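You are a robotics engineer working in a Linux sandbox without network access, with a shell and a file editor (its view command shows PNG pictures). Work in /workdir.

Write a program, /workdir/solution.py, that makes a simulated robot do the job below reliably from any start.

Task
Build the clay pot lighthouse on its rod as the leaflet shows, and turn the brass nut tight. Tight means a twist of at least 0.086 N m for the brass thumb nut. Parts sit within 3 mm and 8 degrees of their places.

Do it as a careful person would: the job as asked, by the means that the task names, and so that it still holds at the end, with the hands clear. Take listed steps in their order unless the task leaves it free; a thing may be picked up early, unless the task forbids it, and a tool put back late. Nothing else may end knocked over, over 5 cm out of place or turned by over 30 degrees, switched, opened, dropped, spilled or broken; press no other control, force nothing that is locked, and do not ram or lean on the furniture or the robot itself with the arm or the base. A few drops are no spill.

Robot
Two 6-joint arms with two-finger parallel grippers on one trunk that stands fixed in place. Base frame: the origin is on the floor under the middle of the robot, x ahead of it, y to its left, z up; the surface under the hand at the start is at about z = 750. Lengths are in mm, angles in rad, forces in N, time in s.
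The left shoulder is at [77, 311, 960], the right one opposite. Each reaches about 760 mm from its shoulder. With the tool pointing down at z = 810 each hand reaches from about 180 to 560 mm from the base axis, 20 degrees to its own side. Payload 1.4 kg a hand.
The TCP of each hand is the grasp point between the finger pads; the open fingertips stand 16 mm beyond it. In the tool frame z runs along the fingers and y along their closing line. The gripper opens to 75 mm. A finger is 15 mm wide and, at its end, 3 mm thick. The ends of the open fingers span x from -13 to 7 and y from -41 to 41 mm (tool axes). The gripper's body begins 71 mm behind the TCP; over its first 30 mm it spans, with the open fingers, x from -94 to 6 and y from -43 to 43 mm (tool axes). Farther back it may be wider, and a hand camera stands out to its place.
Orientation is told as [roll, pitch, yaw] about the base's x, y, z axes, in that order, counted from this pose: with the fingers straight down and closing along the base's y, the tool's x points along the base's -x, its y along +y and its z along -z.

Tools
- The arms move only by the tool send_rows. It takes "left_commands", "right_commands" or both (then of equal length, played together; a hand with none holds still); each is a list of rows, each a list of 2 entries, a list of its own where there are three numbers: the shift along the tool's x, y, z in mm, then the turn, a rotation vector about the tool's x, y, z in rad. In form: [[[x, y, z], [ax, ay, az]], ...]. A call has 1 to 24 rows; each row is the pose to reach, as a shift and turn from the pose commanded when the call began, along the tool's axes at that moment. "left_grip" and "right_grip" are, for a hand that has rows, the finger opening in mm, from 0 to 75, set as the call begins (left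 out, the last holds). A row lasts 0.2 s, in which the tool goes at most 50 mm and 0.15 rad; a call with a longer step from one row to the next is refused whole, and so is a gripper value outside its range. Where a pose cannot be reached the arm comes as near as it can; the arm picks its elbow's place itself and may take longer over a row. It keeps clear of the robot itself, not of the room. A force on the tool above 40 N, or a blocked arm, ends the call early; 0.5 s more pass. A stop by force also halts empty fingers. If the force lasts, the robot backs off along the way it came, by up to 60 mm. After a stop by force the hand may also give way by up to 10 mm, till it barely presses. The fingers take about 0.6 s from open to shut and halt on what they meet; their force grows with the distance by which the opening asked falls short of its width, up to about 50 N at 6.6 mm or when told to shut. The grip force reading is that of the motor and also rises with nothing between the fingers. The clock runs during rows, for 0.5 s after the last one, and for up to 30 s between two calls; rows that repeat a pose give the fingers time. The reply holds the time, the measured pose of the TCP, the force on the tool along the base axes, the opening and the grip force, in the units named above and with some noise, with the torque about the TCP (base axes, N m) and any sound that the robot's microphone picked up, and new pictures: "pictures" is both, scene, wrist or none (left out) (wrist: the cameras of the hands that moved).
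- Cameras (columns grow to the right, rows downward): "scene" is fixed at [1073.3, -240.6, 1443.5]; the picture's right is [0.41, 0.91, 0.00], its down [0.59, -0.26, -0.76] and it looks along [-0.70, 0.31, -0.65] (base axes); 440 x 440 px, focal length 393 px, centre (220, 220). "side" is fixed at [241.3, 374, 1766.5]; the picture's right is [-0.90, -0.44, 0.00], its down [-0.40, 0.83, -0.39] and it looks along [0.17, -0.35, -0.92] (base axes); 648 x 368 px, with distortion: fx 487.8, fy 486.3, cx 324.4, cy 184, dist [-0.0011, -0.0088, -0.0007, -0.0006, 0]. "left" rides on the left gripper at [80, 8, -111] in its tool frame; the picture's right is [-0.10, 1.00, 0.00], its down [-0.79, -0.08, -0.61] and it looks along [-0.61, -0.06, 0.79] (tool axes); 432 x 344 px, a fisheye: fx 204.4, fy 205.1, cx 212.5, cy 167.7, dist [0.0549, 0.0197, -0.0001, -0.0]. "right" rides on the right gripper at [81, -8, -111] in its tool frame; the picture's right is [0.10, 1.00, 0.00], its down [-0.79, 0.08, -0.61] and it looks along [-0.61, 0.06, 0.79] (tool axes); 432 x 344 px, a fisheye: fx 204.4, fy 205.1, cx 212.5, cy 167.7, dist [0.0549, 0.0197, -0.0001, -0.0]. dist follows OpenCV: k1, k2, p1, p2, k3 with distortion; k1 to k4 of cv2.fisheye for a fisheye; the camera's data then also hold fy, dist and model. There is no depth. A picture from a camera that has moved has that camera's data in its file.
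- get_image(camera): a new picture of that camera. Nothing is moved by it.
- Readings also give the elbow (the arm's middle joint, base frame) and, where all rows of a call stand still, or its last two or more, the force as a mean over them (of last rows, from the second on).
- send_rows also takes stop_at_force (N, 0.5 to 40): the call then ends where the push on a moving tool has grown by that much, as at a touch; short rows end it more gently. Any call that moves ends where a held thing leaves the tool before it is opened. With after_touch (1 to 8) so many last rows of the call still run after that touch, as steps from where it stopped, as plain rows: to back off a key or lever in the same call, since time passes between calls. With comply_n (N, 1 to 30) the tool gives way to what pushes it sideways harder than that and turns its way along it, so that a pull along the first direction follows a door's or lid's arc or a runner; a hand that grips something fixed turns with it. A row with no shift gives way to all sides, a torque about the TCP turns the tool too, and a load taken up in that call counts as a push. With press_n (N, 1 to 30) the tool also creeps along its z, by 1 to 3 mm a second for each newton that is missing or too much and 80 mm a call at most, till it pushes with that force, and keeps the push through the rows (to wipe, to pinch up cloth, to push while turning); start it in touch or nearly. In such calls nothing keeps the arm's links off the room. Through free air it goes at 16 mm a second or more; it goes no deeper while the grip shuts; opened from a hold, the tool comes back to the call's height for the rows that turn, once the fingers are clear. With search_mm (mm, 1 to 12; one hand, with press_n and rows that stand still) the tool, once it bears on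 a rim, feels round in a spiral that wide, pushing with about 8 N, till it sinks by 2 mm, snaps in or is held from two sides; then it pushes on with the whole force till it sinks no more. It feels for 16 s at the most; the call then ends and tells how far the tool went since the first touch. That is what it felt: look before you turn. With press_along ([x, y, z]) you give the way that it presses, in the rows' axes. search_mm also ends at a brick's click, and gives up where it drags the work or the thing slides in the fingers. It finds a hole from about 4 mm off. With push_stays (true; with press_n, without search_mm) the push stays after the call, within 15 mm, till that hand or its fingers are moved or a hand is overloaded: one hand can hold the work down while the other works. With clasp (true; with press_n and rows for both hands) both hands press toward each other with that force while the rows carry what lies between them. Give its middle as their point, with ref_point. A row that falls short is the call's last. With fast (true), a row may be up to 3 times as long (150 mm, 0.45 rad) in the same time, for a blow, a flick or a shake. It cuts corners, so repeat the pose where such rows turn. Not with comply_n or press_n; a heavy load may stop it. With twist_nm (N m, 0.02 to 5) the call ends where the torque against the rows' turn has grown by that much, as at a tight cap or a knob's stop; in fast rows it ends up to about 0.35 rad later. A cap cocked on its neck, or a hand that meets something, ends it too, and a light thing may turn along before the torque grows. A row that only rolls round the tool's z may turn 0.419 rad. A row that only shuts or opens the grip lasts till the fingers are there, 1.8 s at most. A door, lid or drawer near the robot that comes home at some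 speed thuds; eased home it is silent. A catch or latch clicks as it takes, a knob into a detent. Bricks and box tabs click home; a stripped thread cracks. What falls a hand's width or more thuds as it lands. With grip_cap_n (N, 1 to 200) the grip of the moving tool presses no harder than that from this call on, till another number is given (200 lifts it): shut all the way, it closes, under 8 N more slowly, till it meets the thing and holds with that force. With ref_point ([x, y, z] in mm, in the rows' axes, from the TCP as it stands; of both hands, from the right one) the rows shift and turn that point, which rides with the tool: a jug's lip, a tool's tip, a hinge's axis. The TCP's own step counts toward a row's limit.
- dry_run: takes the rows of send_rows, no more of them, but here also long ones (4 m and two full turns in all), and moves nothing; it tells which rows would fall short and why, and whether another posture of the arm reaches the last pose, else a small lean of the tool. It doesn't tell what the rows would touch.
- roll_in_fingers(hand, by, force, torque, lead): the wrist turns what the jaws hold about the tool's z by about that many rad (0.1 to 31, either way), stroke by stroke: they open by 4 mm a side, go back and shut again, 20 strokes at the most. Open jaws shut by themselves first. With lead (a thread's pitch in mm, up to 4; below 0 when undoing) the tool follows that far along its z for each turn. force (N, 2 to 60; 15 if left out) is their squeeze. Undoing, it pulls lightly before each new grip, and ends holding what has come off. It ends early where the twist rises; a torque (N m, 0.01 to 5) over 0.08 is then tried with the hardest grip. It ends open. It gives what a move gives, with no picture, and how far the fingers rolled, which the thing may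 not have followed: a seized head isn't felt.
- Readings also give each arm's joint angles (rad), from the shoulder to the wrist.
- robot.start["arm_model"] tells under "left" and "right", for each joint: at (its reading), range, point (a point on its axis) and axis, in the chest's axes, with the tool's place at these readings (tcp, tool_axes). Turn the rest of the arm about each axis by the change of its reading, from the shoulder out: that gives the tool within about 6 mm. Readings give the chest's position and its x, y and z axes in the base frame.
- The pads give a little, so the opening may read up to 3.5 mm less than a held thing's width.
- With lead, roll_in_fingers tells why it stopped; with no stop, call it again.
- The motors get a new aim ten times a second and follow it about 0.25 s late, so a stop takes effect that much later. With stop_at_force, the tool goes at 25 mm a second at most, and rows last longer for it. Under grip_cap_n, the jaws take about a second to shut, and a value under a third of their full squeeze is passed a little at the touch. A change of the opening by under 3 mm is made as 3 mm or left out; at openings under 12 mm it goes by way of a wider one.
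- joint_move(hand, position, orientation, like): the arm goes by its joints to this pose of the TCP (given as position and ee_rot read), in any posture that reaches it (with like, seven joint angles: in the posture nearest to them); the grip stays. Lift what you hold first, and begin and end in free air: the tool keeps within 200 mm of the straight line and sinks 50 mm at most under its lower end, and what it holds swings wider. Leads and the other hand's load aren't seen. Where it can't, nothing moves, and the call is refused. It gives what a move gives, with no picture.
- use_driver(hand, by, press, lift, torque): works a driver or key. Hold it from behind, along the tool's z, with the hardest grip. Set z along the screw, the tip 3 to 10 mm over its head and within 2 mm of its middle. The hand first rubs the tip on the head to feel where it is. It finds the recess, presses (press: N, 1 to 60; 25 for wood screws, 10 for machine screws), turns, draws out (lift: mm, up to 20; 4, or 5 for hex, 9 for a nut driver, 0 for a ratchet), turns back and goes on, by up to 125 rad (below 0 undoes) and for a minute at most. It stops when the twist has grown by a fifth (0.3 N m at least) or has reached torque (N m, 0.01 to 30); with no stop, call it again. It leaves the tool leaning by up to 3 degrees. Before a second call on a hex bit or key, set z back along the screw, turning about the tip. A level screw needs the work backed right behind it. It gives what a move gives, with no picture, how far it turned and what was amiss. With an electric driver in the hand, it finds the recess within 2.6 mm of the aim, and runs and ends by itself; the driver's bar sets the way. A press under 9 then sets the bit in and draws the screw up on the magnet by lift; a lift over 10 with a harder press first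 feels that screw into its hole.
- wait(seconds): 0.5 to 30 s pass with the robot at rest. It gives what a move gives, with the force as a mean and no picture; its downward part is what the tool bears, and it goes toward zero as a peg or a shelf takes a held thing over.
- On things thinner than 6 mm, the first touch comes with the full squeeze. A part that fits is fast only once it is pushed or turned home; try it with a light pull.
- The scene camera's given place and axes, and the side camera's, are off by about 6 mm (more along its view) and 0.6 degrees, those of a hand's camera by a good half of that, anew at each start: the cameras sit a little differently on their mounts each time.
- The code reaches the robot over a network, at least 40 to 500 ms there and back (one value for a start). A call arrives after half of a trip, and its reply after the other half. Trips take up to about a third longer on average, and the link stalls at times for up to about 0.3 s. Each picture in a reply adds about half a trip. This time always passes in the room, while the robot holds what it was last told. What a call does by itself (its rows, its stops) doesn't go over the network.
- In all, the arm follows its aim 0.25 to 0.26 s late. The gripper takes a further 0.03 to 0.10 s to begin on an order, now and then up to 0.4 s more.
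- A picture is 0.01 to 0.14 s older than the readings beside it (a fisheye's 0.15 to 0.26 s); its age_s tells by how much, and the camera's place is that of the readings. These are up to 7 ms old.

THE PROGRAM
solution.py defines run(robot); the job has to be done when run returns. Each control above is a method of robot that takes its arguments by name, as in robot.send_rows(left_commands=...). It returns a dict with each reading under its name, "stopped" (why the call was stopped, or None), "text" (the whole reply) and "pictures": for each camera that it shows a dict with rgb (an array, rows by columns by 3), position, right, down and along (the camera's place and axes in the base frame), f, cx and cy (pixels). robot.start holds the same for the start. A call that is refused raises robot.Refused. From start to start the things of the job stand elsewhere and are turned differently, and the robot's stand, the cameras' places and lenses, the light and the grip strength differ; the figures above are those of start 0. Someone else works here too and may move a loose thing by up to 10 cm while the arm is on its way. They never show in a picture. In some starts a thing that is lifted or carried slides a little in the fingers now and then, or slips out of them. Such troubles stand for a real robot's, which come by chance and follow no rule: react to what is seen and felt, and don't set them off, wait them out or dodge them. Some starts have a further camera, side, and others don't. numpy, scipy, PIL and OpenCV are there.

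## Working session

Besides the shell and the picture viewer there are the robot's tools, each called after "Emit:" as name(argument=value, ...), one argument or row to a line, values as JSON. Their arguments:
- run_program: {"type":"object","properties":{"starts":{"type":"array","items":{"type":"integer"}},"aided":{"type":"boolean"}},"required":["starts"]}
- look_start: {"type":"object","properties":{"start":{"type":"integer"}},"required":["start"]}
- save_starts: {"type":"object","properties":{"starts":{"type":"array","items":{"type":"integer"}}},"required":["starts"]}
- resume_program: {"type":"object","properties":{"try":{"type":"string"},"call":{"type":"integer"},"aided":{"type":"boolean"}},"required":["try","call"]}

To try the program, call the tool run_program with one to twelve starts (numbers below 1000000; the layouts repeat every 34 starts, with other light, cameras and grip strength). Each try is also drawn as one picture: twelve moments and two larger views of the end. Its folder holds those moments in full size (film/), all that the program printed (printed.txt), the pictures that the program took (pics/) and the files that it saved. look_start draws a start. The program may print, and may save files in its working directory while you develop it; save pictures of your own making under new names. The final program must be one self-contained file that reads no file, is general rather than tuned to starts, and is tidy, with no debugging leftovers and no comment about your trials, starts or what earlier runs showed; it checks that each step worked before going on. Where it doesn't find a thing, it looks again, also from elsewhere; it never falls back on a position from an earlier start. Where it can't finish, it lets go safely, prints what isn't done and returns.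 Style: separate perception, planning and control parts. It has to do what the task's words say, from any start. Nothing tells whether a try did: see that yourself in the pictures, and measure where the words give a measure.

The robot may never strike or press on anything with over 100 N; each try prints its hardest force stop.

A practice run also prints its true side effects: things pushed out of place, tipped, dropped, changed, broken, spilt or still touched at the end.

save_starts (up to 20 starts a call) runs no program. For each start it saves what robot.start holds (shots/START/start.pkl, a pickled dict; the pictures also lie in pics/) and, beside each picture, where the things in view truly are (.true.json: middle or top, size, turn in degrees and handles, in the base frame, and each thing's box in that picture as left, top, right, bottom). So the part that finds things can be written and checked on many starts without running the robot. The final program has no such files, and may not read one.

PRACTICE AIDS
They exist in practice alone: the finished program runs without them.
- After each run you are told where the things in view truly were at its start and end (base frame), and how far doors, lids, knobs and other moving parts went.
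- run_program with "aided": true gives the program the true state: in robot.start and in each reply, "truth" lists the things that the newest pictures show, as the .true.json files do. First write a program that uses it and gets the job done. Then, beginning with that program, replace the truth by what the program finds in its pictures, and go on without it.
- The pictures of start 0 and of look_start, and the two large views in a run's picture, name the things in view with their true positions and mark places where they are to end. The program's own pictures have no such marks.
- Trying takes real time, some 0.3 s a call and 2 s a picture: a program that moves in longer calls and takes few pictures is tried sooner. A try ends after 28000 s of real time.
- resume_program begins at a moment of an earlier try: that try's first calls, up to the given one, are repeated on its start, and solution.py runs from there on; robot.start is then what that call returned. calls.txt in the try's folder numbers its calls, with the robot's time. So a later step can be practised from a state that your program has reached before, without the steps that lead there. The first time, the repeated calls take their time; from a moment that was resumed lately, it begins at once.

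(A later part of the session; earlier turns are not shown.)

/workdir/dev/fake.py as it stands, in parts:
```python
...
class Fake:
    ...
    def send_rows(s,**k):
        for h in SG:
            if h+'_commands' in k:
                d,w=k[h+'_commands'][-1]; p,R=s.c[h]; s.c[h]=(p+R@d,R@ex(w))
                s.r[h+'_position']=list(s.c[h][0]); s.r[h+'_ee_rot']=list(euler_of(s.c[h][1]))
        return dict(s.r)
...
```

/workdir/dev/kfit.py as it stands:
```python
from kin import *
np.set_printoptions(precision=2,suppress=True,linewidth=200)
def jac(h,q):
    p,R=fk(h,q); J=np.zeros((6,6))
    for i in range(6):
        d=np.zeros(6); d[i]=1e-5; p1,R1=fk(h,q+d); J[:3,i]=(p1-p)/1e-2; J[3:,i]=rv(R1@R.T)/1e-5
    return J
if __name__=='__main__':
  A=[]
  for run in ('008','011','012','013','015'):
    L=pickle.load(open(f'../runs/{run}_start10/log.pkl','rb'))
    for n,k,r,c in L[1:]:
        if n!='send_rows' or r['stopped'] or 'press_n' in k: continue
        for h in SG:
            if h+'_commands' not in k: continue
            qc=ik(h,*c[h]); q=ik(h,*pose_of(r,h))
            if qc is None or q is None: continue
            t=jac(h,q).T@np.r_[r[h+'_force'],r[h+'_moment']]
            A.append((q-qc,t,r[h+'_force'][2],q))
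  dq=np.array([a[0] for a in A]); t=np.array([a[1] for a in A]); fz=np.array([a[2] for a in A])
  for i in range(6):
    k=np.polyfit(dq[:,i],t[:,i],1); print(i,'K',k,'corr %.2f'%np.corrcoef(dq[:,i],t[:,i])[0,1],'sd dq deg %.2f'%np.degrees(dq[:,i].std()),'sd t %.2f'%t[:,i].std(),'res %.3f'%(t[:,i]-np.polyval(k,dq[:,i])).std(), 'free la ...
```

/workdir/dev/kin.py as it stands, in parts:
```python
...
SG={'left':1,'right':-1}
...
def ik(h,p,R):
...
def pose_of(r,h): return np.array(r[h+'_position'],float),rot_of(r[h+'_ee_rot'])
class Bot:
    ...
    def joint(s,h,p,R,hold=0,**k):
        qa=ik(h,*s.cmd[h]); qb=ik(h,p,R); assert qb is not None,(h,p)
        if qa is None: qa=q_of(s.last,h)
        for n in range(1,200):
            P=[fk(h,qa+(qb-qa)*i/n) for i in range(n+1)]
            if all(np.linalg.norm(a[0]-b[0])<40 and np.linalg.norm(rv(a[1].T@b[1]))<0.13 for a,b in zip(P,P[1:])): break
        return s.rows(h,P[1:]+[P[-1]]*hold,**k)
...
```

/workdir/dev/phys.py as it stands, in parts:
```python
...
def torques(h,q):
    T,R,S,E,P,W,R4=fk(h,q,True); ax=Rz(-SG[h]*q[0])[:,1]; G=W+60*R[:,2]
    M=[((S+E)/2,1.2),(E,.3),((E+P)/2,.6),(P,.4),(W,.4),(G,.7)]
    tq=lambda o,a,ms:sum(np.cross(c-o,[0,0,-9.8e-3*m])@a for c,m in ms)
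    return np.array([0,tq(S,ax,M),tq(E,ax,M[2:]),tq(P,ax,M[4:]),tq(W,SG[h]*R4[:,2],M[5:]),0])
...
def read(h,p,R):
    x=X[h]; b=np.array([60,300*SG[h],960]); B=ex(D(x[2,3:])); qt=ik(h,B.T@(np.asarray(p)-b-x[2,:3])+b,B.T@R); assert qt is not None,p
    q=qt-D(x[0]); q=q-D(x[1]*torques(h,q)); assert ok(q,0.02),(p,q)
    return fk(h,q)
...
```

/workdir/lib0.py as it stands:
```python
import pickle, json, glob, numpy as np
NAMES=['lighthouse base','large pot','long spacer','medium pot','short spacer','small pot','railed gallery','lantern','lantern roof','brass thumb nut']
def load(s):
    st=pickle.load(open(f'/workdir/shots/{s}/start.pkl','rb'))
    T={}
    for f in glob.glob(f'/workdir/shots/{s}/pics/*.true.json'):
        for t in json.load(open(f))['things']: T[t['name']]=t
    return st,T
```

```bash
cd /workdir; cat dev/fake.py; cat solution.py | head -60; cat shots/0/pics/000_scene.true.json | head -c 2500; echo; python3 -c "
from lib0 import *
s,T=load(0)
print(s.keys())
for k,v in s['pictures'].items(): print(k,{a:b for a,b in v.items() if a!='rgb'})
"
```

```text
import sys,pickle,runpy; sys.path.insert(0,'/workdir/dev')
from kin import *
class Fake:
    def __init__(s,st): s.start=st; s.r=dict(st); s.c={h:pose_of(st,h) for h in SG}
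    def send_rows(s,**k):
        for h in SG:
            if h+'_commands' in k:
                d,w=k[h+'_commands'][-1]; p,R=s.c[h]; s.c[h]=(p+R@d,R@ex(w))
                s.r[h+'_position']=list(s.c[h][0]); s.r[h+'_ee_rot']=list(euler_of(s.c[h][1]))
        return dict(s.r)
    def get_image(s,camera): return {'pictures':s.start['pictures'],'truth':s.start['truth']}
    def wait(s,**k): return dict(s.r)
    roll_in_fingers=wait
st=pickle.load(open('/workdir/runs/006_start10/log.pkl','rb'))[0][2]
import os; os.chdir('/tmp')
runpy.run_path('/workdir/solution.py')['run'](Fake(st))
import sys; sys.path.insert(0,'/workdir/dev')
from phys import *
from kfit import jac
np.set_printoptions(precision=2,suppress=True,linewidth=200)
K=np.array([80,80,80,11,11,11.])
def push(h,pose,F,M=(0,0,0)):
    q=ik(h,*pose); return fk(h,q+jac(h,q).T@np.r_[F,M]/K)
def run(robot):
    b=TB(robot); b.cmd=dict(pickle.load(open('/workdir/runs/013_start10/log.pkl','rb'))[456-408-1][3])
    try: go(b)
    finally: b.save()
def go(b):
    h='right'; N='brass thumb nut'; B='lighthouse base'
    b.call('wait',seconds=.5)
    def extra(r): return [l for l in r['text'].split('\n') if not l.startswith(('left','right','chest','time'))]
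    rod=np.array([505,-26.,0]); th=D(42)
    def P(y,z): return read(h,rod+Rz(D(y))@[-4.,1.,z],att(D(y),th))
    def back(y0,y1,z):
        return b.rows(h,[b.cmd[h],P(y0,z+10)]+[P(y,z+14) for y in np.linspace(y0,y1,int(abs(y1-y0)/8)+2)[1:]]+[P(y1,z+7),P(y1,z+2),P(y1,z+2)],right_grip=40)
    def settle(h,p,n=3):
        for i in range(n): b.line(h,b.cmd[h][0]+.6*(p-b.pose(h)[0]))
    y=-18
    for F in (10,10,10,14,14,14):
        rod[:2]=b.T(N)[0][:2]; back(y,75,978); settle(h,P(75,979)[0],2); b.grip(h,0,grip_cap_n=200)
        Q=lambda y,f: push(h,P(y,979-.25*f),[0,0,-f])
        r=b.rows(h,[Q(75,f) for f in np.linspace(0,F,6)[1:]]); print('F',F,r['right_force'],r['right_moment'],b.T(B),b.tp(h)[0]-b.T(N)[0])
        for y in (50,25,0):
            r=b.rows(h,[Q(a,F) for a in np.linspace(y+25,y,6)[1:]])
            print('  rel',(215-b.T(N)[1]+b.T(B)[1])%360,'base',b.T(B)[:3],'lag %.1f'%np.degrees(rv(b.pose(h)[1]@P(y,979)[1].T)[2]),r['right_force'],r['right_moment'],b.tp(h)[0]-b.T(N)[0],extra(r))
        b.rows(h,[Q(0,f) for f in np.linspace(F,0,4)[1:]])
    b.grip(h,40); b.img(h)
{"time_s": 0.0, "things": [{"name": "lighthouse base", "centre": [514.0, 94.0, 866.0], "size": [120.0, 120.0, 213.0], "yaw": -32.0, "tilt": 0, "foot_top_z": [759.0, 972.0], "box": [230, 192, 281, 284]}, {"name": "large pot", "centre": [589.0, 361.0, 789.0], "size": [71.0, 71.0, 60.0], "yaw": 76.0, "tilt": 0, "foot_top_z": [759.0, 819.0], "box": [352, 231, 383, 264]}, {"name": "long spacer", "centre": [634.0, 123.0, 779.0], "size": [19.0, 19.0, 41.0], "yaw": 124.0, "tilt": 0, "foot_top_z": [759.0, 800.0], "box": [288, 283, 299, 302]}, {"name": "medium pot", "centre": [547.0, -175.0, 784.0], "size": [59.0, 59.0, 50.0], "yaw": 99.0, "tilt": 0, "foot_top_z": [759.0, 809.0], "box": [134, 292, 163,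 325]}, {"name": "short spacer", "centre": [407.0, 58.0, 775.0], "size": [19.0, 19.0, 32.0], "yaw": 25.0, "tilt": 0, "foot_top_z": [759.0, 790.0], "box": [219, 229, 227, 243]}, {"name": "small pot", "centre": [451.0, 334.0, 779.0], "size": [47.0, 47.0, 40.0], "yaw": -132.0, "tilt": 0, "foot_top_z": [759.0, 799.0], "box": [315, 208, 334, 229]}, {"name": "railed gallery", "centre": [411.0, -284.0, 767.0], "size": [52.0, 52.0, 16.0], "yaw": -71.0, "tilt": 0, "foot_top_z": [759.0, 775.0], "box": [71, 270, 97, 292]}, {"name": "lantern", "centre": [488.0, 270.0, 772.0], "size": [26.0, 26.0, 26.0], "yaw": 125.0, "tilt": 0, "foot_top_z": [759.0, 785.0], "box": [307, 227, 319, 241]}, {"name": "lantern roof", "centre": [485.0, -71.0, 768.0], "size": [42.0, 42.0, 18.0], "yaw": -19.0, "tilt": 0, "foot_top_z": [759.0, 777.0], "box": [176, 269, 194, 285]}, {"name": "brass thumb nut", "centre": [434.0, 223.0, 768.0], "size": [23.0, 23.0, 18.0], "yaw": 143.0, "tilt": 0, "foot_top_z": [759.0, 777.0], "box": [280, 224, 290, 232]}, {"name": "green project board", "centre": [465.0, 40.0, 754.0], "size": [700.0, 340.0, 9.0], "yaw": -90.0, "tilt": 0, "foot_top_z": [750.0, 759.0], "box": [67, 187, 388, 376]}, {"name": "statice sprig", "centre": [591.0, 499.0, 793.0], "size": [22.0, 16.0, 29.0], "yaw": 180.0, "tilt": 0, "foot_top_z": [779.0, 807.0], "box": [410, 222, 418, 230]}, {"name": "small cotton boll", "centre": [587.0, 509.0, 788.0], "size": [24.0, 14.0, 19.0], "yaw": 180.0, "tilt": 0, "foot_top_z": [779.0, 798.0]}, {"name": "bunny tail", "centre": [604.0, 523.0, 799.0], "size": [12.0, 14.0, 40.0], "yaw": 180.0, "tilt": 0, "foot_top_z": [779.0, 818.0], "box": [425, 221, 432, 228]}, {"name": "seed head", "centre": [606.0, 496.0, 794.0], "size": [14.0, 18.0, 31.0], "yaw": 180.0, "tilt": 
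dict_keys(['stopped', 'text', 'time', 'left_position', 'left_ee_rot', 'left_force', 'left_moment', 'left_gripper_width', 'left_finger_force', 'left_joint angles', 'left_elbow', 'right_position', 'right_ee_rot', 'right_force', 'right_moment', 'right_gripper_width', 'right_finger_force', 'right_joint angles', 'right_elbow', 'chest position', 'chest axes', 'pictures', 'arm_model'])
scene {'position': array([1073.3, -240.6, 1443.5]), 'right': array([0.4055, 0.9141, 0.    ]), 'down': array([ 0.5924, -0.2628, -0.7616]), 'along': array([-0.6962,  0.3088, -0.6481]), 'f': 393.0, 'cx': 220.0, 'cy': 220.0, 'age_s': 0.02}
right {'position': array([ 223.7, -145.7, 1091.8]), 'right': array([-0.0982,  0.9952,  0.0087]), 'down': array([0.7857, 0.0721, 0.6144]), 'along': array([ 0.6108,  0.0672, -0.7889]), 'f': 204.4, 'cx': 212.5, 'cy': 167.7, 'fy': 205.1, 'dist': array([ 0.0549,  0.0197, -0.0001, -0.    ]), 'model': 'fisheye', 'age_s': 0.228}
left {'position': array([ 183.1,  470.5, 1093.5]), 'right': array([0.0898, 0.9957, 0.0231]), 'down': array([ 0.7859, -0.085 ,  0.6125]), 'along': array([ 0.6118, -0.0369, -0.7901]), 'f': 204.4, 'cx': 212.5, 'cy': 167.7, 'fy': 205.1, 'dist': array([ 0.0549,  0.0197, -0.0001, -0.    ]), 'model': 'fisheye', 'age_s': 0.173}
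side {'position': array([ 241.3,  374. , 1766.5]), 'right': array([-0.8986, -0.4388,  0.    ]), 'down': array([-0.4038,  0.8268, -0.3917]), 'along': array([ 0.1719, -0.3519, -0.9201]), 'f': 487.8, 'cx': 324.4, 'cy': 184.0, 'fy': 486.3, 'dist': array([-0.0011, -0.0088, -0.0007, -0.0006,  0.    ]), 'model': 'radial', 'age_s': 0.033}
```

View /workdir/start0/pics/000_scene.png

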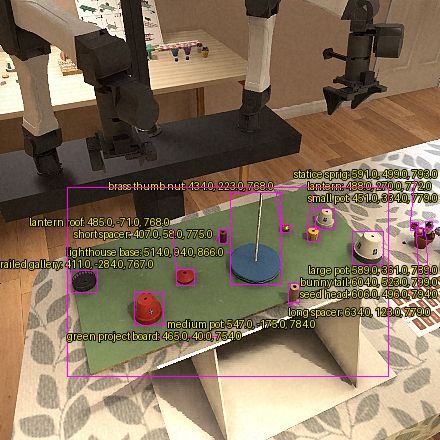

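```bash
cd /workdir; cat > dev/trk.py <<'E'
import sys; sys.path.insert(0,'/workdir/dev')
from phys import *
np.set_printoptions(precision=2,suppress=True,linewidth=200)
import matplotlib
E
cat > dev/trk.py <<'E'
import sys; sys.path.insert(0,'/workdir/dev')
from phys import *
np.set_printoptions(precision=2,suppress=True,linewidth=200)
for f in ['004_start29','005_start10','006_start10','012_start10']:
    L=pickle.load(open(f'/workdir/runs/{f}/log.pkl','rb'))
    for h in SG:
        A=[];prev=None
        for name,k,r,cmd in L:
            if 'left_position' not in r: continue
            qr=ik(h,*pose_of(r,h)); qc=ik(h,*cmd[h])
            if qr is None or qc is None: prev=None; continue
            if prev is not None and name=='send_rows' and h+'_commands' in k and not r['stopped']:
                A.append(np.r_[np.degrees(qc-qr),np.degrees(qc-prev[1]),np.degrees(qr-prev[0]),torques(h,qr)])
            prev=(qr,qc)
        if len(A)<12: continue
        A=np.array(A); print(f,h,len(A))
        for j in range(6):
            m=np.abs(A[:,6+j])>3
            if m.sum()<6: continue
            X=np.c_[np.sign(A[m,6+j]),np.ones(m.sum()),A[m,18+j],np.sign(A[m,6+j])*np.abs(A[m,18+j])]
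            c2=np.linalg.lstsq(X[:,:2],A[m,j],rcond=None)[0]; c=np.linalg.lstsq(X,A[m,j],rcond=None)[0]
            print('  j',j,m.sum(),'band,bias',c2,'res',np.std(A[m,j]-X[:,:2]@c2).round(2),'| with torque',c,np.std(A[m,j]-X@c).round(2),'tq',A[m,18+j].mean().round(2))
E
python3 dev/trk.py
```

```text
005_start10 left 16
  j 1 15 band,bias [ 0.35 -0.04] res 0.23 | with torque [ 0.02 -0.12  0.    0.06] 0.2 tq 5.69
  j 2 14 band,bias [ 0.27 -0.03] res 0.3 | with torque [ 1.36 -1.25  0.28 -0.25] 0.26 tq 4.53
  j 3 15 band,bias [0.32 0.11] res 0.25 | with torque [-0.29  0.81 -1.19  0.62] 0.2 tq 0.58
005_start10 right 20
  j 0 6 band,bias [-0.02 -0.07] res 0.05 | with torque [-0.02 -0.07  0.    0.  ] 0.05 tq 0.0
  j 1 18 band,bias [ 0.36 -0.08] res 0.17 | with torque [ 0.4  -0.05 -0.   -0.01] 0.17 tq 6.62
  j 2 18 band,bias [ 0.19 -0.01] res 0.27 | with torque [-1.15 -0.01 -0.01  0.3 ] 0.24 tq 4.55
  j 3 19 band,bias [ 0.1 -0.1] res 0.29 | with torque [-0.06 -0.07  0.37  0.63] 0.26 tq 0.57
006_start10 left 73
  j 0 24 band,bias [0.18 0.05] res 0.19 | with torque [0.18 0.05 0.   0.  ] 0.19 tq 0.0
  j 1 24 band,bias [ 0.36 -0.07] res 0.22 | with torque [ 0.11  0.07 -0.04  0.05] 0.19 tq 5.92
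  j 2 24 band,bias [0.22 0.05] res 0.31 | with torque [ 0.11 -0.51  0.12  0.03] 0.31 tq 4.51
  j 3 23 band,bias [0.32 0.  ] res 0.32 | with torque [ 0.42  0.15 -0.72 -0.44] 0.3 tq 0.21
  j 4 18 band,bias [0.28 0.  ] res 0.19 | with torque [ 0.45 -0.09  0.66 -3.58] 0.15 tq 0.03
  j 5 25 band,bias [0.2  0.02] res 0.22 | with torque [0.2  0.02 0.   0.  ] 0.22 tq 0.0
006_start10 right 25
  j 0 25 band,bias [ 0.11 -0.03] res 0.17 | with torque [ 0.11 -0.03  0.    0.  ] 0.17 tq 0.0
  j 1 21 band,bias [ 0.28 -0.01] res 0.25 | with torque [-0.03  0.16 -0.04  0.06] 0.23 tq 6.17
  j 2 24 band,bias [ 0.2  -0.03] res 0.32 | with torque [-0.46 -0.17  0.03  0.15] 0.31 tq 4.41
  j 3 22 band,bias [ 0.23 -0.01] res 0.27 | with torque [ 0.12 -0.02  0.15  0.53] 0.26 tq 0.1
  j 4 17 band,bias [0.25 0.01] res 0.13 | with torque [0.23 0.02 1.83 2.03] 0.13 tq 0.04
  j 5 24 band,bias [ 0.15 -0.02] res 0.19 | with torque [ 0.15 -0.02  0.    0.  ] 0.19 tq 0.0
012_start10 left 97
  j 0 16 band,bias [0.18 0.18] res 0.37 | with torque [0.18 0.18 0.   0.  ] 0.37 tq 0.0
  j 1 28 band,bias [0.24 0.05] res 0.31 | with torque [ 0.65  0.54 -0.07 -0.06] 0.21 tq 6.25
  j 2 42 band,bias [ 0.15 -0.05] res 0.35 | with torque [-1.99  1.66 -0.33  0.42] 0.34 tq 5.02
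  j 3 42 band,bias [ 0.18 -0.17] res 0.35 | with torque [-0.84 -1.86  2.12  1.29] 0.31 tq 0.8
  j 4 14 band,bias [-0.   -0.19] res 0.46 | with torque [-0.73 -0.08 -7.55  7.55] 0.37 tq 0.01
  j 5 14 band,bias [0.16 0.02] res 0.16 | with torque [0.16 0.02 0.   0.  ] 0.16 tq 0.0
012_start10 right 159
  j 0 14 band,bias [0.27 0.29] res 0.65 | with torque [0.27 0.29 0.   0.  ] 0.65 tq 0.0
  j 1 39 band,bias [0.28 0.01] res 0.29 | with torque [ 0.25  0.21 -0.03  0.01] 0.29 tq 6.84
  j 2 56 band,bias [ 0.28 -0.2 ] res 0.38 | with torque [ 0.18 -1.25  0.21  0.02] 0.37 tq 4.94
  j 3 62 band,bias [ 0.3  -0.08] res 0.44 | with torque [-0.27  0.06 -0.16  0.77] 0.43 tq 0.73
  j 4 13 band,bias [ 0.38 -0.06] res 0.5 | with torque [ 0.65 -0.02  2.48 -2.48] 0.47 tq -0.0
  j 5 13 band,bias [0.19 0.05] res 0.14 | with torque [0.19 0.05 0.   0.  ] 0.14 tq 0.0
```

```bash
cd /workdir; cat > dev/trk.py <<'E'
import sys; sys.path.insert(0,'/workdir/dev')
from phys import *
np.set_printoptions(precision=2,suppress=True,linewidth=220)
L=pickle.load(open(f'/workdir/runs/012_start10/log.pkl','rb'))
h='right';prev=None;n=0
for i,(name,k,r,cmd) in enumerate(L):
    if 'left_position' not in r: continue
    qr=ik(h,*pose_of(r,h)); qc=ik(h,*cmd[h])
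    if prev is not None and name=='send_rows' and h+'_commands' in k:
        n+=1
        if n<48: print(i,len(k[h+'_commands']),'dcmd',np.degrees(qc-prev[1]).round(1),'dread',np.degrees(qr-prev[0]).round(1),'lag',np.degrees(qc-qr).round(1),(pose_of(r,h)[0]-cmd[h][0]).round(1))
    prev=(qr,qc)
E
python3 dev/trk.py | sed 's/  */ /g'
```

```text
2 1 dcmd [0. 0. 0. 0. 0. 0.] dread [-0. -0. -0. 0. -0. -0.] lag [-0.3 0. -0. -0. -0.1 -0.1] [-0.8 1.8 -0.3]
3 4 dcmd [ 4. 17.3 12.3 -30.8 8.5 7.3] dread [ 3.7 16.9 11.6 -29.9 8.3 7.1] lag [-0.1 0.4 0.6 -0.9 0.1 0.1] [0.3 1. 4.8]
5 4 dcmd [ 0. 11.9 9.6 -21.4 0. 0. ] dread [ 0.1 11.8 10.1 -21.8 0.2 0.2] lag [-0.1 0.4 0.1 -0.5 -0. -0.1] [-0.1 0.7 2.6]
6 1 dcmd [-0.1 0.3 0.1 -0.4 -0. -0.1] dread [-0. 0.3 -0. -0.3 -0. -0. ] lag [-0.1 0.4 0.2 -0.6 -0. -0.1] [0.3 1.1 2.8]
8 4 dcmd [ 0.1 7.2 1.8 -9. 0.1 0.1] dread [-0. 7.1 2.1 -9.2 0.1 0.1] lag [-0. 0.5 0. -0.4 -0. -0.1] [0.2 0.1 2.5]
9 1 dcmd [-0. 0.3 0. -0.3 -0. -0. ] dread [ 0. 0.5 0.1 -0.6 -0.1 -0.1] lag [-0. 0.3 -0.1 -0.1 0. -0. ] [0. 0.3 1.5]
11 1 dcmd [0. 0. 0. 0. 0. 0.] dread [ 0. 0.1 0.3 -0.7 0. -0. ] lag [-0. 0.2 -0.4 0.6 -0. 0. ] [0. 0.3 1. ]
12 4 dcmd [ -0. -17.6 -8.9 26.4 -0. -0. ] dread [ -0.1 -17. -9. 26.7 -0.1 -0. ] lag [ 0.1 -0.4 -0.3 0.3 0. -0. ] [-0.6 -0.7 -3.6]
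14 5 dcmd [ 5.9 -6.8 -26.8 31. -19.3 -17.9] dread [ 6.1 -6.8 -26.6 30.7 -18.9 -17.7] lag [-0.1 -0.3 -0.5 0.6 -0.4 -0.2] [ 1.1 0.1 -4.1]
16 4 dcmd [ 0.5 19.8 -17.5 -2.5 0.4 0.4] dread [ 0.4 19.3 -17.9 -1.4 0.1 0.2] lag [ 0. 0.2 -0.2 -0.3 -0.3 -0.1] [-1.3 -1.8 -0.1]
17 1 dcmd [ 0.1 0.3 -0.4 0.1 0.1 0.1] dread [ 0.1 0.4 -0.6 0.1 0.1 0.1] lag [ 0. 0.1 -0. -0.3 -0.3 -0.1] [-0.4 -1.5 -0.2]
21 1 dcmd [ 0.1 -0.9 1.6 -0.7 0. 0. ] dread [ 0. -0.1 1.1 -0.5 -0. -0. ] lag [ 0. -0.7 0.5 -0.5 -0.3 -0. ] [ 1.1 -0.7 -4.1]
22 1 dcmd [ 0.1 -0.1 -0.5 0.5 0.1 0.1] dread [ 0.1 -0.1 0. -0. 0.1 0.1] lag [-0. -0.7 0. -0. -0.3 -0. ] [ 1. -0.2 -6.1]
23 4 dcmd [-0.1 0. 2.1 -2.1 -0.1 -0.1] dread [-0.1 -0.2 1.7 -1.8 -0.1 0. ] lag [-0. -0.5 0.4 -0.4 -0.2 -0.1] [ 0.6 -0.2 -2.8]
24 1 dcmd [ 0. -0.1 -0.3 0.4 0. 0. ] dread [-0. -0. -0.1 0.1 -0. -0. ] lag [ 0. -0.6 0.2 -0.1 -0.2 -0.1] [ 0.9 -0.4 -4. ]
25 1 dcmd [ 0. -0. -0.3 0.3 0. 0. ] dread [ 0.1 0. -0. 0.1 0.1 -0. ] lag [-0. -0.6 -0. 0. -0.3 -0. ] [ 0.7 -0.3 -5.7]
26 1 dcmd [ 0. -0. -0.4 0.4 0. 0. ] dread [-0.1 -0.1 -0.3 0.1 -0.2 -0.1] lag [ 0.1 -0.5 -0.1 0.3 -0.1 0. ] [ 1.3 -0.3 -5. ]
27 1 dcmd [ 0. -0.1 0. 0. 0. 0. ] dread [ 0. 0. -0.1 0.1 0.2 0.1] lag [ 0.1 -0.7 -0. 0.1 -0.3 -0.1] [ 1.5 -0.5 -5.4]
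28 1 dcmd [ 0. -0. -0. 0.1 0. 0. ] dread [ 0. -0.1 0.1 -0. -0.1 -0.1] lag [ 0.1 -0.6 -0.1 0.2 -0.2 0. ] [ 1.4 -0.4 -4.9]
31 8 dcmd [ 0. 0.1 3.5 -3.6 0. 0. ] dread [ 0. -0.1 3.2 -3.1 0. 0. ] lag [ 0. -0.4 0.3 -0.3 -0.2 -0. ] [ 0.7 -0.4 -1.9]
32 4 dcmd [-0. 0.5 3.9 -4.4 -0. -0. ] dread [-0. 0.1 3.4 -3.9 0.1 -0. ] lag [ 0. -0.1 0.8 -0.8 -0.3 0. ] [ 0.9 -0.6 2.8]
33 4 dcmd [ 0. 0.7 3.6 -4.3 0. 0. ] dread [ 0. 0.5 3.8 -4.3 0. 0. ] lag [ 0. 0.1 0.6 -0.8 -0.3 0. ] [ 0.4 -1. 3.3]
34 4 dcmd [ 0. 1.1 3.1 -4.2 0. 0. ] dread [ 0.1 0.9 3.2 -4.2 0. 0. ] lag [ 0. 0.3 0.5 -0.8 -0.3 0. ] [ 0.3 -0.9 4.3]
35 4 dcmd [-0. 1.3 2.8 -4.1 -0. -0. ] dread [-0. 1.1 3.2 -4.6 0.1 0. ] lag [ 0.1 0.5 0.2 -0.4 -0.3 -0. ] [ 0.6 -1.3 4.4]
36 4 dcmd [ 0.1 1.6 2.5 -4.1 0. 0. ] dread [ 0.1 1.8 2.3 -3.9 -0. -0. ] lag [ 0. 0.3 0.3 -0.6 -0.3 0. ] [ 0.5 -0.8 3.3]
37 4 dcmd [-0. 1.8 2.2 -4. -0. -0. ] dread [-0. 1.9 2.4 -4.2 -0. -0. ] lag [ 0. 0.3 0.2 -0.4 -0.3 0. ] [ 0.6 -0.9 2.4]
38 2 dcmd [ 0. 1.1 1.1 -2.1 0. 0. ] dread [-0. 0.7 0.8 -2.3 0. -0. ] lag [ 0.1 0.6 0.5 -0.3 -0.3 0. ] [3.1 0.3 7.9]
39 1 dcmd [ 0. 0.2 1.1 -1.3 0. 0. ] dread [ 0.1 -0. 0.9 -1.6 0.1 0. ] lag [-0. 0.9 0.6 0. -0.3 0. ] [ 5. 1.7 11.6]
40 1 dcmd [-0. 0.1 1. -1. -0. -0. ] dread [ 0. -0. 0.8 -1.4 -0. 0. ] lag [-0. 1. 0.8 0.4 -0.3 -0. ] [ 7. 3.3 14.2]
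41 1 dcmd [-0. 0. 1. -1.1 -0. -0. ] dread [-0.1 -0. 1. -1.6 -0.1 -0.1] lag [ 0. 1. 0.8 1. -0.2 0. ] [ 9.2 4.1 16.5]
42 1 dcmd [ 0. 0.1 1. -1.1 0. 0. ] dread [-0. 0. 1. -1.6 0.1 0. ] lag [ 0.1 1.1 0.8 1.6 -0.3 0. ] [11.3 4.7 18.4]
43 1 dcmd [ 0.1 0.1 0.9 -1. 0. 0. ] dread [ 0. 0. 0.8 -1.4 -0.1 -0. ] lag [ 0.1 1.2 1. 1.9 -0.2 0.1] [13.2 5.9 21. ]
44 1 dcmd [ 0. 0.1 0.9 -1. 0. 0. ] dread [ 0. 0. 1.1 -1.7 0. -0. ] lag [ 0.1 1.3 0.8 2.6 -0.3 0.1] [14.7 6.8 22.8]
45 1 dcmd [ 0. 0.2 0.8 -1. 0. 0. ] dread [ 0.1 0. 0.4 -1. 0.1 0.1] lag [-0. 1.5 1.2 2.6 -0.4 -0. ] [16.8 8.5 26.7]
46 1 dcmd [ 0. -0.4 -0.2 0.6 0. 0. ] dread [ 0. -0.1 0. 0. 0. 0. ] lag [-0.1 1.2 1. 3.1 -0.4 -0. ] [16.6 8.7 24. ]
48 1 dcmd [0. 0. 0. 0. 0. 0.] dread [-0.1 0. 0.1 0.9 -0.1 -0. ] lag [ 0. 1.1 0.9 2.2 -0.3 -0. ] [13.7 6.4 20.7]
49 3 dcmd [ -0.4 -13.1 13.1 0. -0.3 -0.3] dread [ -0.2 -11.6 14.1 1. -0.2 -0.2] lag [-0.1 -0.3 -0.1 1.3 -0.3 -0.1] [ 2.6 1.6 -0.3]
53 6 dcmd [ -0.5 -14.6 -20.3 35. -0.4 -0.3] dread [ -0.6 -14.6 -19.8 35.6 -0.4 -0.3] lag [-0.1 -0.4 -0.5 0.6 -0.4 -0.2] [ 0.7 0.1 -4.6]
55 10 dcmd [-25.1 18.4 -1.6 -9.4 30.5 30.3] dread [-25.3 17.8 -2. -8.7 29.6 29.9] lag [ 0.1 0.3 -0.2 -0. 0.4 0.3] [-0.8 -0.1 1. ]
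57 4 dcmd [ -0. 9. 9.5 -18.5 -0. -0. ] dread [ 0.4 9.1 9.2 -18.2 0.2 0.4] lag [-0.2 0.2 0.1 -0.3 0.2 -0.1] [0.3 2.7 1.6]
58 1 dcmd [-0.2 0.1 0.2 -0.3 -0.1 -0.2] dread [-0.3 -0. 0. -0.1 -0.1 -0.1] lag [-0.1 0.3 0.2 -0.5 0.2 -0.2] [0.5 1.9 2.8]
60 4 dcmd [ 0.2 5.6 1.8 -7.4 0.1 0.2] dread [ 0.2 5.6 1.8 -7.3 0.1 0. ] lag [-0.1 0.4 0.2 -0.6 0.3 -0.1] [0.7 1.4 2.8]
61 1 dcmd [-0.1 0.2 0.2 -0.4 -0.1 -0.1] dread [-0.1 0.1 0.1 -0.3 -0. 0. ] lag [-0.1 0.5 0.3 -0.7 0.2 -0.2] [1.1 1.5 3.6]
62 1 dcmd [-0. 0.1 0.2 -0.3 -0. -0. ] dread [-0. 0.1 0.4 -0.5 -0. -0. ] lag [-0.1 0.4 0.1 -0.5 0.2 -0.2] [0.4 1.6 2.8]
64 1 dcmd [0. 0. 0. 0. 0. 0.] dread [-0.1 0.1 0.1 -0.3 0.2 -0.1] lag [-0. 0.3 0. -0.1 -0. -0.1] [0.6 0.2 2.3]
65 4 dcmd [ 0.2 -13.5 -9.1 22.7 0.1 0.2] dread [ 0.1 -12.8 -8.9 22.8 -0.1 -0. ] lag [ 0. -0.4 -0.2 -0.2 0.2 0. ] [-2.6 0.3 -5.4]
67 10 dcmd [ 25. -19.2 -8.9 20.7 -30.5 -30.4] dread [ 25.2 -19.3 -9.2 21.2 -30. -29.9] lag [-0.2 -0.4 0. -0.7 -0.3 -0.4] [-2. -0.1 -4.1]
```

```bash
cd /workdir; cat > src/1_geometry.py <<'E'
"""Build the clay pot lighthouse on its rod and turn the brass nut tight.

The arms read their pose only roughly, so every picture feeds one filter that
holds the places of the parts together with the errors of arms and cameras.
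The file has four parts: models, perception, planning and control.
Lengths are in mm, angles in rad, and poses are 4 x 4 matrices.
"""
import itertools
from dataclasses import dataclass

import cv2
import numpy as np
from scipy.spatial.transform import Rotation

# =============================================================================
# Models: poses, the robot and the things of the job
# =============================================================================

DEG = np.pi / 180
X, Y, Z = range(3)
HANDS = ("left", "right")
OTHER = {"left": "right", "right": "left"}
SIDE = {"left": 1, "right": -1}


def shift(x=0.0, y=0.0, z=0.0):
    pose = np.eye(4)
    pose[:3, 3] = x, y, z
    return pose


def turn(axis, angle):
    """A turn about one axis; an array of angles gives an array of poses."""
    pose = np.zeros(np.shape(angle) + (4, 4))
    i, j = (axis + 1) % 3, (axis + 2) % 3
    pose[..., i, i] = pose[..., j, j] = np.cos(angle)
    pose[..., j, i] = np.sin(angle)
    pose[..., i, j] = -pose[..., j, i]
    pose[..., axis, axis] = pose[..., 3, 3] = 1
    return pose


def inverse(pose):
    return np.linalg.inv(pose)


def from_vector(vector):
    """The pose of a shift (first three) and a rotation vector (last three)."""
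    pose = shift(*vector[:3])
    pose[:3, :3] = cv2.Rodrigues(np.array(vector[3:], float))[0]
    return pose


def to_vector(pose):
    return np.r_[pose[:3, 3], Rotation.from_matrix(pose[:3, :3]).as_rotvec()]


def nudged(pose, vector):
    """The pose shifted, and turned about its own origin, along the base axes."""
    new = from_vector(vector)
    new[:3, :3] = new[:3, :3] @ pose[:3, :3]
    new[:3, 3] += pose[:3, 3]
    return new


def difference(pose, reference):
    """The vector that nudges the reference into the pose."""
    spin = Rotation.from_matrix(pose[:3, :3] @ reference[:3, :3].T).as_rotvec()
    return np.r_[pose[:3, 3] - reference[:3, 3], spin]


def place(pose, points):
    """Points given in the pose's frame, told in its parent's frame."""
    return points @ np.swapaxes(pose[..., :3, :3], -1, -2) + pose[..., None, :3, 3]


def length(vectors):
    return np.sqrt(np.sum(np.square(vectors), axis=-1))


def unit(vectors):
    return vectors / (length(vectors)[..., None] + 1e-12)


def skew(v):
    return np.array([[0, -v[2], v[1]], [v[2], 0, -v[0]], [-v[1], v[0], 0.0]])


def pose_along(axis, origin):
    """A pose at the origin whose z lies along the axis."""
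    heading, lean = np.arctan2(axis[1], axis[0]), np.arctan2(np.hypot(axis[0], axis[1]), axis[2])
    return shift(*origin) @ turn(Z, heading) @ turn(Y, lean) @ turn(Z, -heading)


# --- The arms -----------------------------------------------------------------

TOOL_DOWN = np.diag([-1.0, 1, -1, 1])
JOINT_AXES = (Z, Y, Y, Y, Z, X)
LINKS = [shift(*v) for v in ((0, 0, 0), (20, 0, 0), (0, 0, 264), (245, 0, 60), (74, 0, 0), (0, 0, 0))]
FLANGE = shift(166.3, 0, -44) @ turn(Y, np.pi / 2)
SHOULDER = {hand: shift(60, 300 * SIDE[hand], 960) for hand in HANDS}
JOINT_LOW = np.array([-2.2, -1.536, -1.22, -1.536, -1.536, -2.059])
JOINT_HIGH = np.array([2.2, 2.059, 1.483, 1.536, 1.536, 2.059])
STIFFNESS = np.array([80, 80, 80, 11, 11, 11.0])                  # N m per rad
FRICTION_LAG = np.array([0.1, 0.4, 0.25, 0.4, 0.25, 0.15]) * DEG  # a joint trails its aim by this
LINK_MASSES = ((1, (0, 0, 132), 1.2), (1, (0, 0, 264), 0.3), (2, (122, 0, 30), 0.6),
               (2, (245, 0, 60), 0.4), (3, (74, 0, 0), 0.4), (5, (60, 0, 0), 0.7))
FULL_OPENING = 75.0


def attitude(heading, lean):
    """Fingers that lean from straight down toward the heading and close level."""
    return turn(Z, heading) @ turn(Y, -np.asarray(lean)) @ TOOL_DOWN


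def link_frames(shoulder, joints):
    """The frames of the six links and, last, of the tool."""
    frames, frame = [], shoulder
    for k, (link, axis) in enumerate(zip(LINKS, JOINT_AXES)):
        frame = frame @ link @ turn(axis, joints[..., k])
        frames.append(frame)
    return frames + [frame @ FLANGE]


def joints_for(shoulder, tool):
    """The joint angles for tool poses; NaN where the arm is too short."""
    flange = inverse(shoulder) @ tool @ inverse(FLANGE)
    wrist = flange[..., :3, 3]
    heading = np.arctan2(wrist[..., 1], wrist[..., 0])
    m = turn(Z, -heading) @ flange
    pitch = np.arctan2(-m[..., 2, 0], m[..., 0, 0])
    yaw = np.arcsin(np.clip(m[..., 1, 0], -1, 1))
    roll = np.arctan2(-m[..., 1, 2], m[..., 1, 1])
    out = np.hypot(wrist[..., 0], wrist[..., 1]) - LINKS[1][0, 3] - LINKS[4][0, 3] * np.cos(pitch)
    up = wrist[..., 2] + LINKS[4][0, 3] * np.sin(pitch)
    upper, fore = LINKS[2][2, 3], length(LINKS[3][:3, 3])
    cosine = (out ** 2 + up ** 2 - upper ** 2 - fore ** 2) / (2 * upper * fore)
    bend = np.arccos(np.where(np.abs(cosine) <= 1, cosine, np.nan))
    lean = np.arctan2(out, up) - np.arctan2(fore * np.sin(bend), upper + fore * np.cos(bend))
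    elbow = bend - np.arctan2(LINKS[3][0, 3], LINKS[3][2, 3])
    return np.stack([heading, lean, elbow, pitch - lean - elbow, yaw, roll], -1)


def joint_room(joints):
    """How far the joints are from their nearest limit; negative if out of reach."""
    return np.nan_to_num(np.minimum(joints - JOINT_LOW, JOINT_HIGH - joints).min(-1), nan=-1.0)


def jacobian(frames):
    """The tool's shift and turn for a turn of each joint."""
    axes = np.array([frame[:3, axis] for frame, axis in zip(frames, JOINT_AXES)])
    levers = frames[-1][:3, 3] - np.array([frame[:3, 3] for frame in frames[:6]])
    return np.c_[np.cross(axes, levers), axes].T


def gravity_torques(frames):
    """The torque of the arm's own weight on each joint, in N m."""
    torques = np.zeros(frames[0].shape[:-2] + (6,))
    for link, point, mass in LINK_MASSES:
        centre = frames[link] @ np.r_[point, 1]
        for k in range(1, link + 1):
            lever, axis = centre - frames[k][..., 3], frames[k][..., JOINT_AXES[k]]
            torques[..., k] += 9.8e-3 * mass * (lever[..., 0] * axis[..., 1] - lever[..., 1] * axis[..., 0])
    return torques


def read_pose(reply, hand):
    roll, pitch, yaw = reply[hand + "_ee_rot"]
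    return shift(*reply[hand + "_position"]) @ turn(Z, yaw) @ turn(Y, pitch) @ turn(X, roll) @ TOOL_DOWN
E
cat > solution.py <<'E'
import pickle,time
exec(open('/workdir/src/1_geometry.py').read())
SURVEY=[(290,370,10,5,0),(400,400,20,30,-20),(450,260,-45,42,15),(410,210,-15,15,0),(320,150,-40,12,25),(330,300,35,15,0)]
def run(robot):
    log=[('start',{},robot.start)]; t0=time.time()
    cmd={h:read_pose(robot.start,h) for h in HANDS}
    def go(goal,**k):
        qa={h:joints_for(SHOULDER[h],cmd[h]) for h in HANDS}; qb={h:joints_for(SHOULDER[h],goal[h]) for h in HANDS}
        for n in range(1,23):
            P={h:link_frames(SHOULDER[h],np.linspace(qa[h],qb[h],n+1))[-1] for h in HANDS}
            if all(length(d[:3])<45 and length(d[3:])<.14 for h in HANDS for d in map(difference,P[h][1:],P[h][:-1])): break
        for h in HANDS:
            k[h+'_commands']=[to_vector(inverse(cmd[h])@p).reshape(2,3).tolist() for p in list(P[h][1:])+[P[h][-1]]*(2 if 'pictures' in k else 0)]; cmd[h]=goal[h]
        r=robot.send_rows(**k); log.append(('send_rows',k,r))
        if r['stopped'] or 'reach' in r['text']: print(r['stopped'],r['text'][:300])
    go({h:shift(z=70)@cmd[h] for h in HANDS})
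    for i,(x,y,a,t,r) in enumerate(SURVEY):
        go({h:shift(x,y*SIDE[h],1060)@attitude(a*DEG*SIDE[h],t*DEG)@turn(Z,r*DEG*SIDE[h]) for h in HANDS},pictures='both' if i in(1,4) else 'wrist')
    print('real',round(t0%10000),round(time.time()%10000),log[-1][2]['time'],[list(l[2].get('pictures',{})) for l in log[2:4]])
    pickle.dump(log,open('log.pkl','wb'))
E
python3 - <<'E'
exec(open('/workdir/solution.py').read())
from lib0 import *
s,T=load(3)
for h in HANDS:
    q=joints_for(SHOULDER[h],read_pose(s,h)); print(q,s[h+'_joint angles'],np.abs(link_frames(SHOULDER[h],q)[-1]-read_pose(s,h)).max(),gravity_torques(link_frames(SHOULDER[h],q)))
for x,y,a,t,r in SURVEY:
    q=joints_for(SHOULDER['left'],shift(x,y,1060)@attitude(a*DEG,t*DEG)@turn(Z,r*DEG)); print(np.degrees(q).round(),joint_room(q).round(2))
P=np.array([[load(i)[0][h+'_position'] for h in HANDS] for i in range(34)]); print(P.min(0),P.max(0))
for i in range(34):
    s,T=load(i); print(i,[(n,T[n]['tilt'],T[n]['foot_top_z'][0]) for n in NAMES if n in T and (T[n]['tilt'] or T[n]['foot_top_z'][0]!=759)],[n for n in NAMES if n not in T]) if any(n not in T or T[n]['tilt'] or T[n]['foot_top_z'][0]!=759 for n in NAMES) else 0
E
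```

```text
[0.53828518 0.07725097 0.18057237 1.30993254 0.02264388 0.53841411] [-0.539, 0.077, 0.0, 1.752, 1.309, 1.592, -0.539] 5.684341886080802e-14 [ 0.00000000e+00  5.04864842e+00  4.44965349e+00  3.67655317e-03
 -9.31938167e-03 -2.15393675e-18]
[ 0.49388542  0.19455614  0.02496417  1.34152291 -0.00297943  0.49386089] [0.494, 0.194, 0.0, 1.597, 1.34, 1.574, 0.494] 2.2737367544323206e-13 [ 0.00000000e+00  5.95804765e+00  4.45748925e+00  1.17944265e-02
  1.22627219e-03 -8.33014213e-19]
[16.  1. -5. 90. -1.  6.] -0.03
[ 19.   1.  -2.  61.   1. -21.] 0.47
[  1.   4.  -2.  56. -29.  53.] 0.55
[-14.  19. -28.  83.  -0.   1.] 0.08
[-34.   6. -11.  83.  -1.  31.] 0.09
[ -0.  -1.  -4.  82.   9. -34.] 0.1
[[ 252.    21.7  978.5]
 [ 251.  -456.   978.5]] [[ 347.3  465.9 1015.1]
 [ 348.7   -6.5 1031.7]]
2 [('large pot', 12, 748.0), ('short spacer', 90, 748.0)] []
4 [('long spacer', 0, 750.0)] []
5 [('long spacer', 0, 750.0)] []
6 [('large pot', 14, 750.0), ('short spacer', 0, 750.0), ('lantern roof', 24, 746.0)] []
9 [('lantern', 90, 747.0)] []
11 [('lantern', 90, 745.0)] []
12 [('railed gallery', 19, 747.0)] []
13 [('large pot', 14, 747.0), ('long spacer', 62, 748.0), ('short spacer', 90, 748.0)] []
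14 [('lantern', 90, 747.0)] []
15 [('lantern roof', 27, 747.0)] []
16 [('brass thumb nut', 0, 750.0)] []
17 [('brass thumb nut', 43, 746.0)] []
18 [('lantern', 0, 750.0)] []
19 [('short spacer', 90, 746.0)] []
20 [('short spacer', 0, 750.0)] []
22 [('brass thumb nut', 43, 745.0)] []
23 [('small pot', 20, 747.0), ('lantern', 90, 745.0)] []
24 [('small pot', 20, 747.0)] []
28 [('long spacer', 0, 750.0), ('lantern', 90, 745.0), ('brass thumb nut', 0, 750.0)] []
30 [('short spacer', 90, 746.0)] []
31 [('long spacer', 0, 750.0), ('lantern', 68, 747.0)] []
32 [('long spacer', 90, 746.0), ('brass thumb nut', 143, 743.0)] []
33 [('medium pot', 15, 747.0), ('lantern', 90, 747.0)] []
```

```bash
cd /workdir; sed -i 's/(290,370,10,5,0)/(280,370,10,14,0)/; s/(410,210,-15,15,0)/(410,210,-15,19,0)/; s/(320,150,-40,12,25)/(320,150,-40,16,25)/' solution.py
```

```text
(no output)
```

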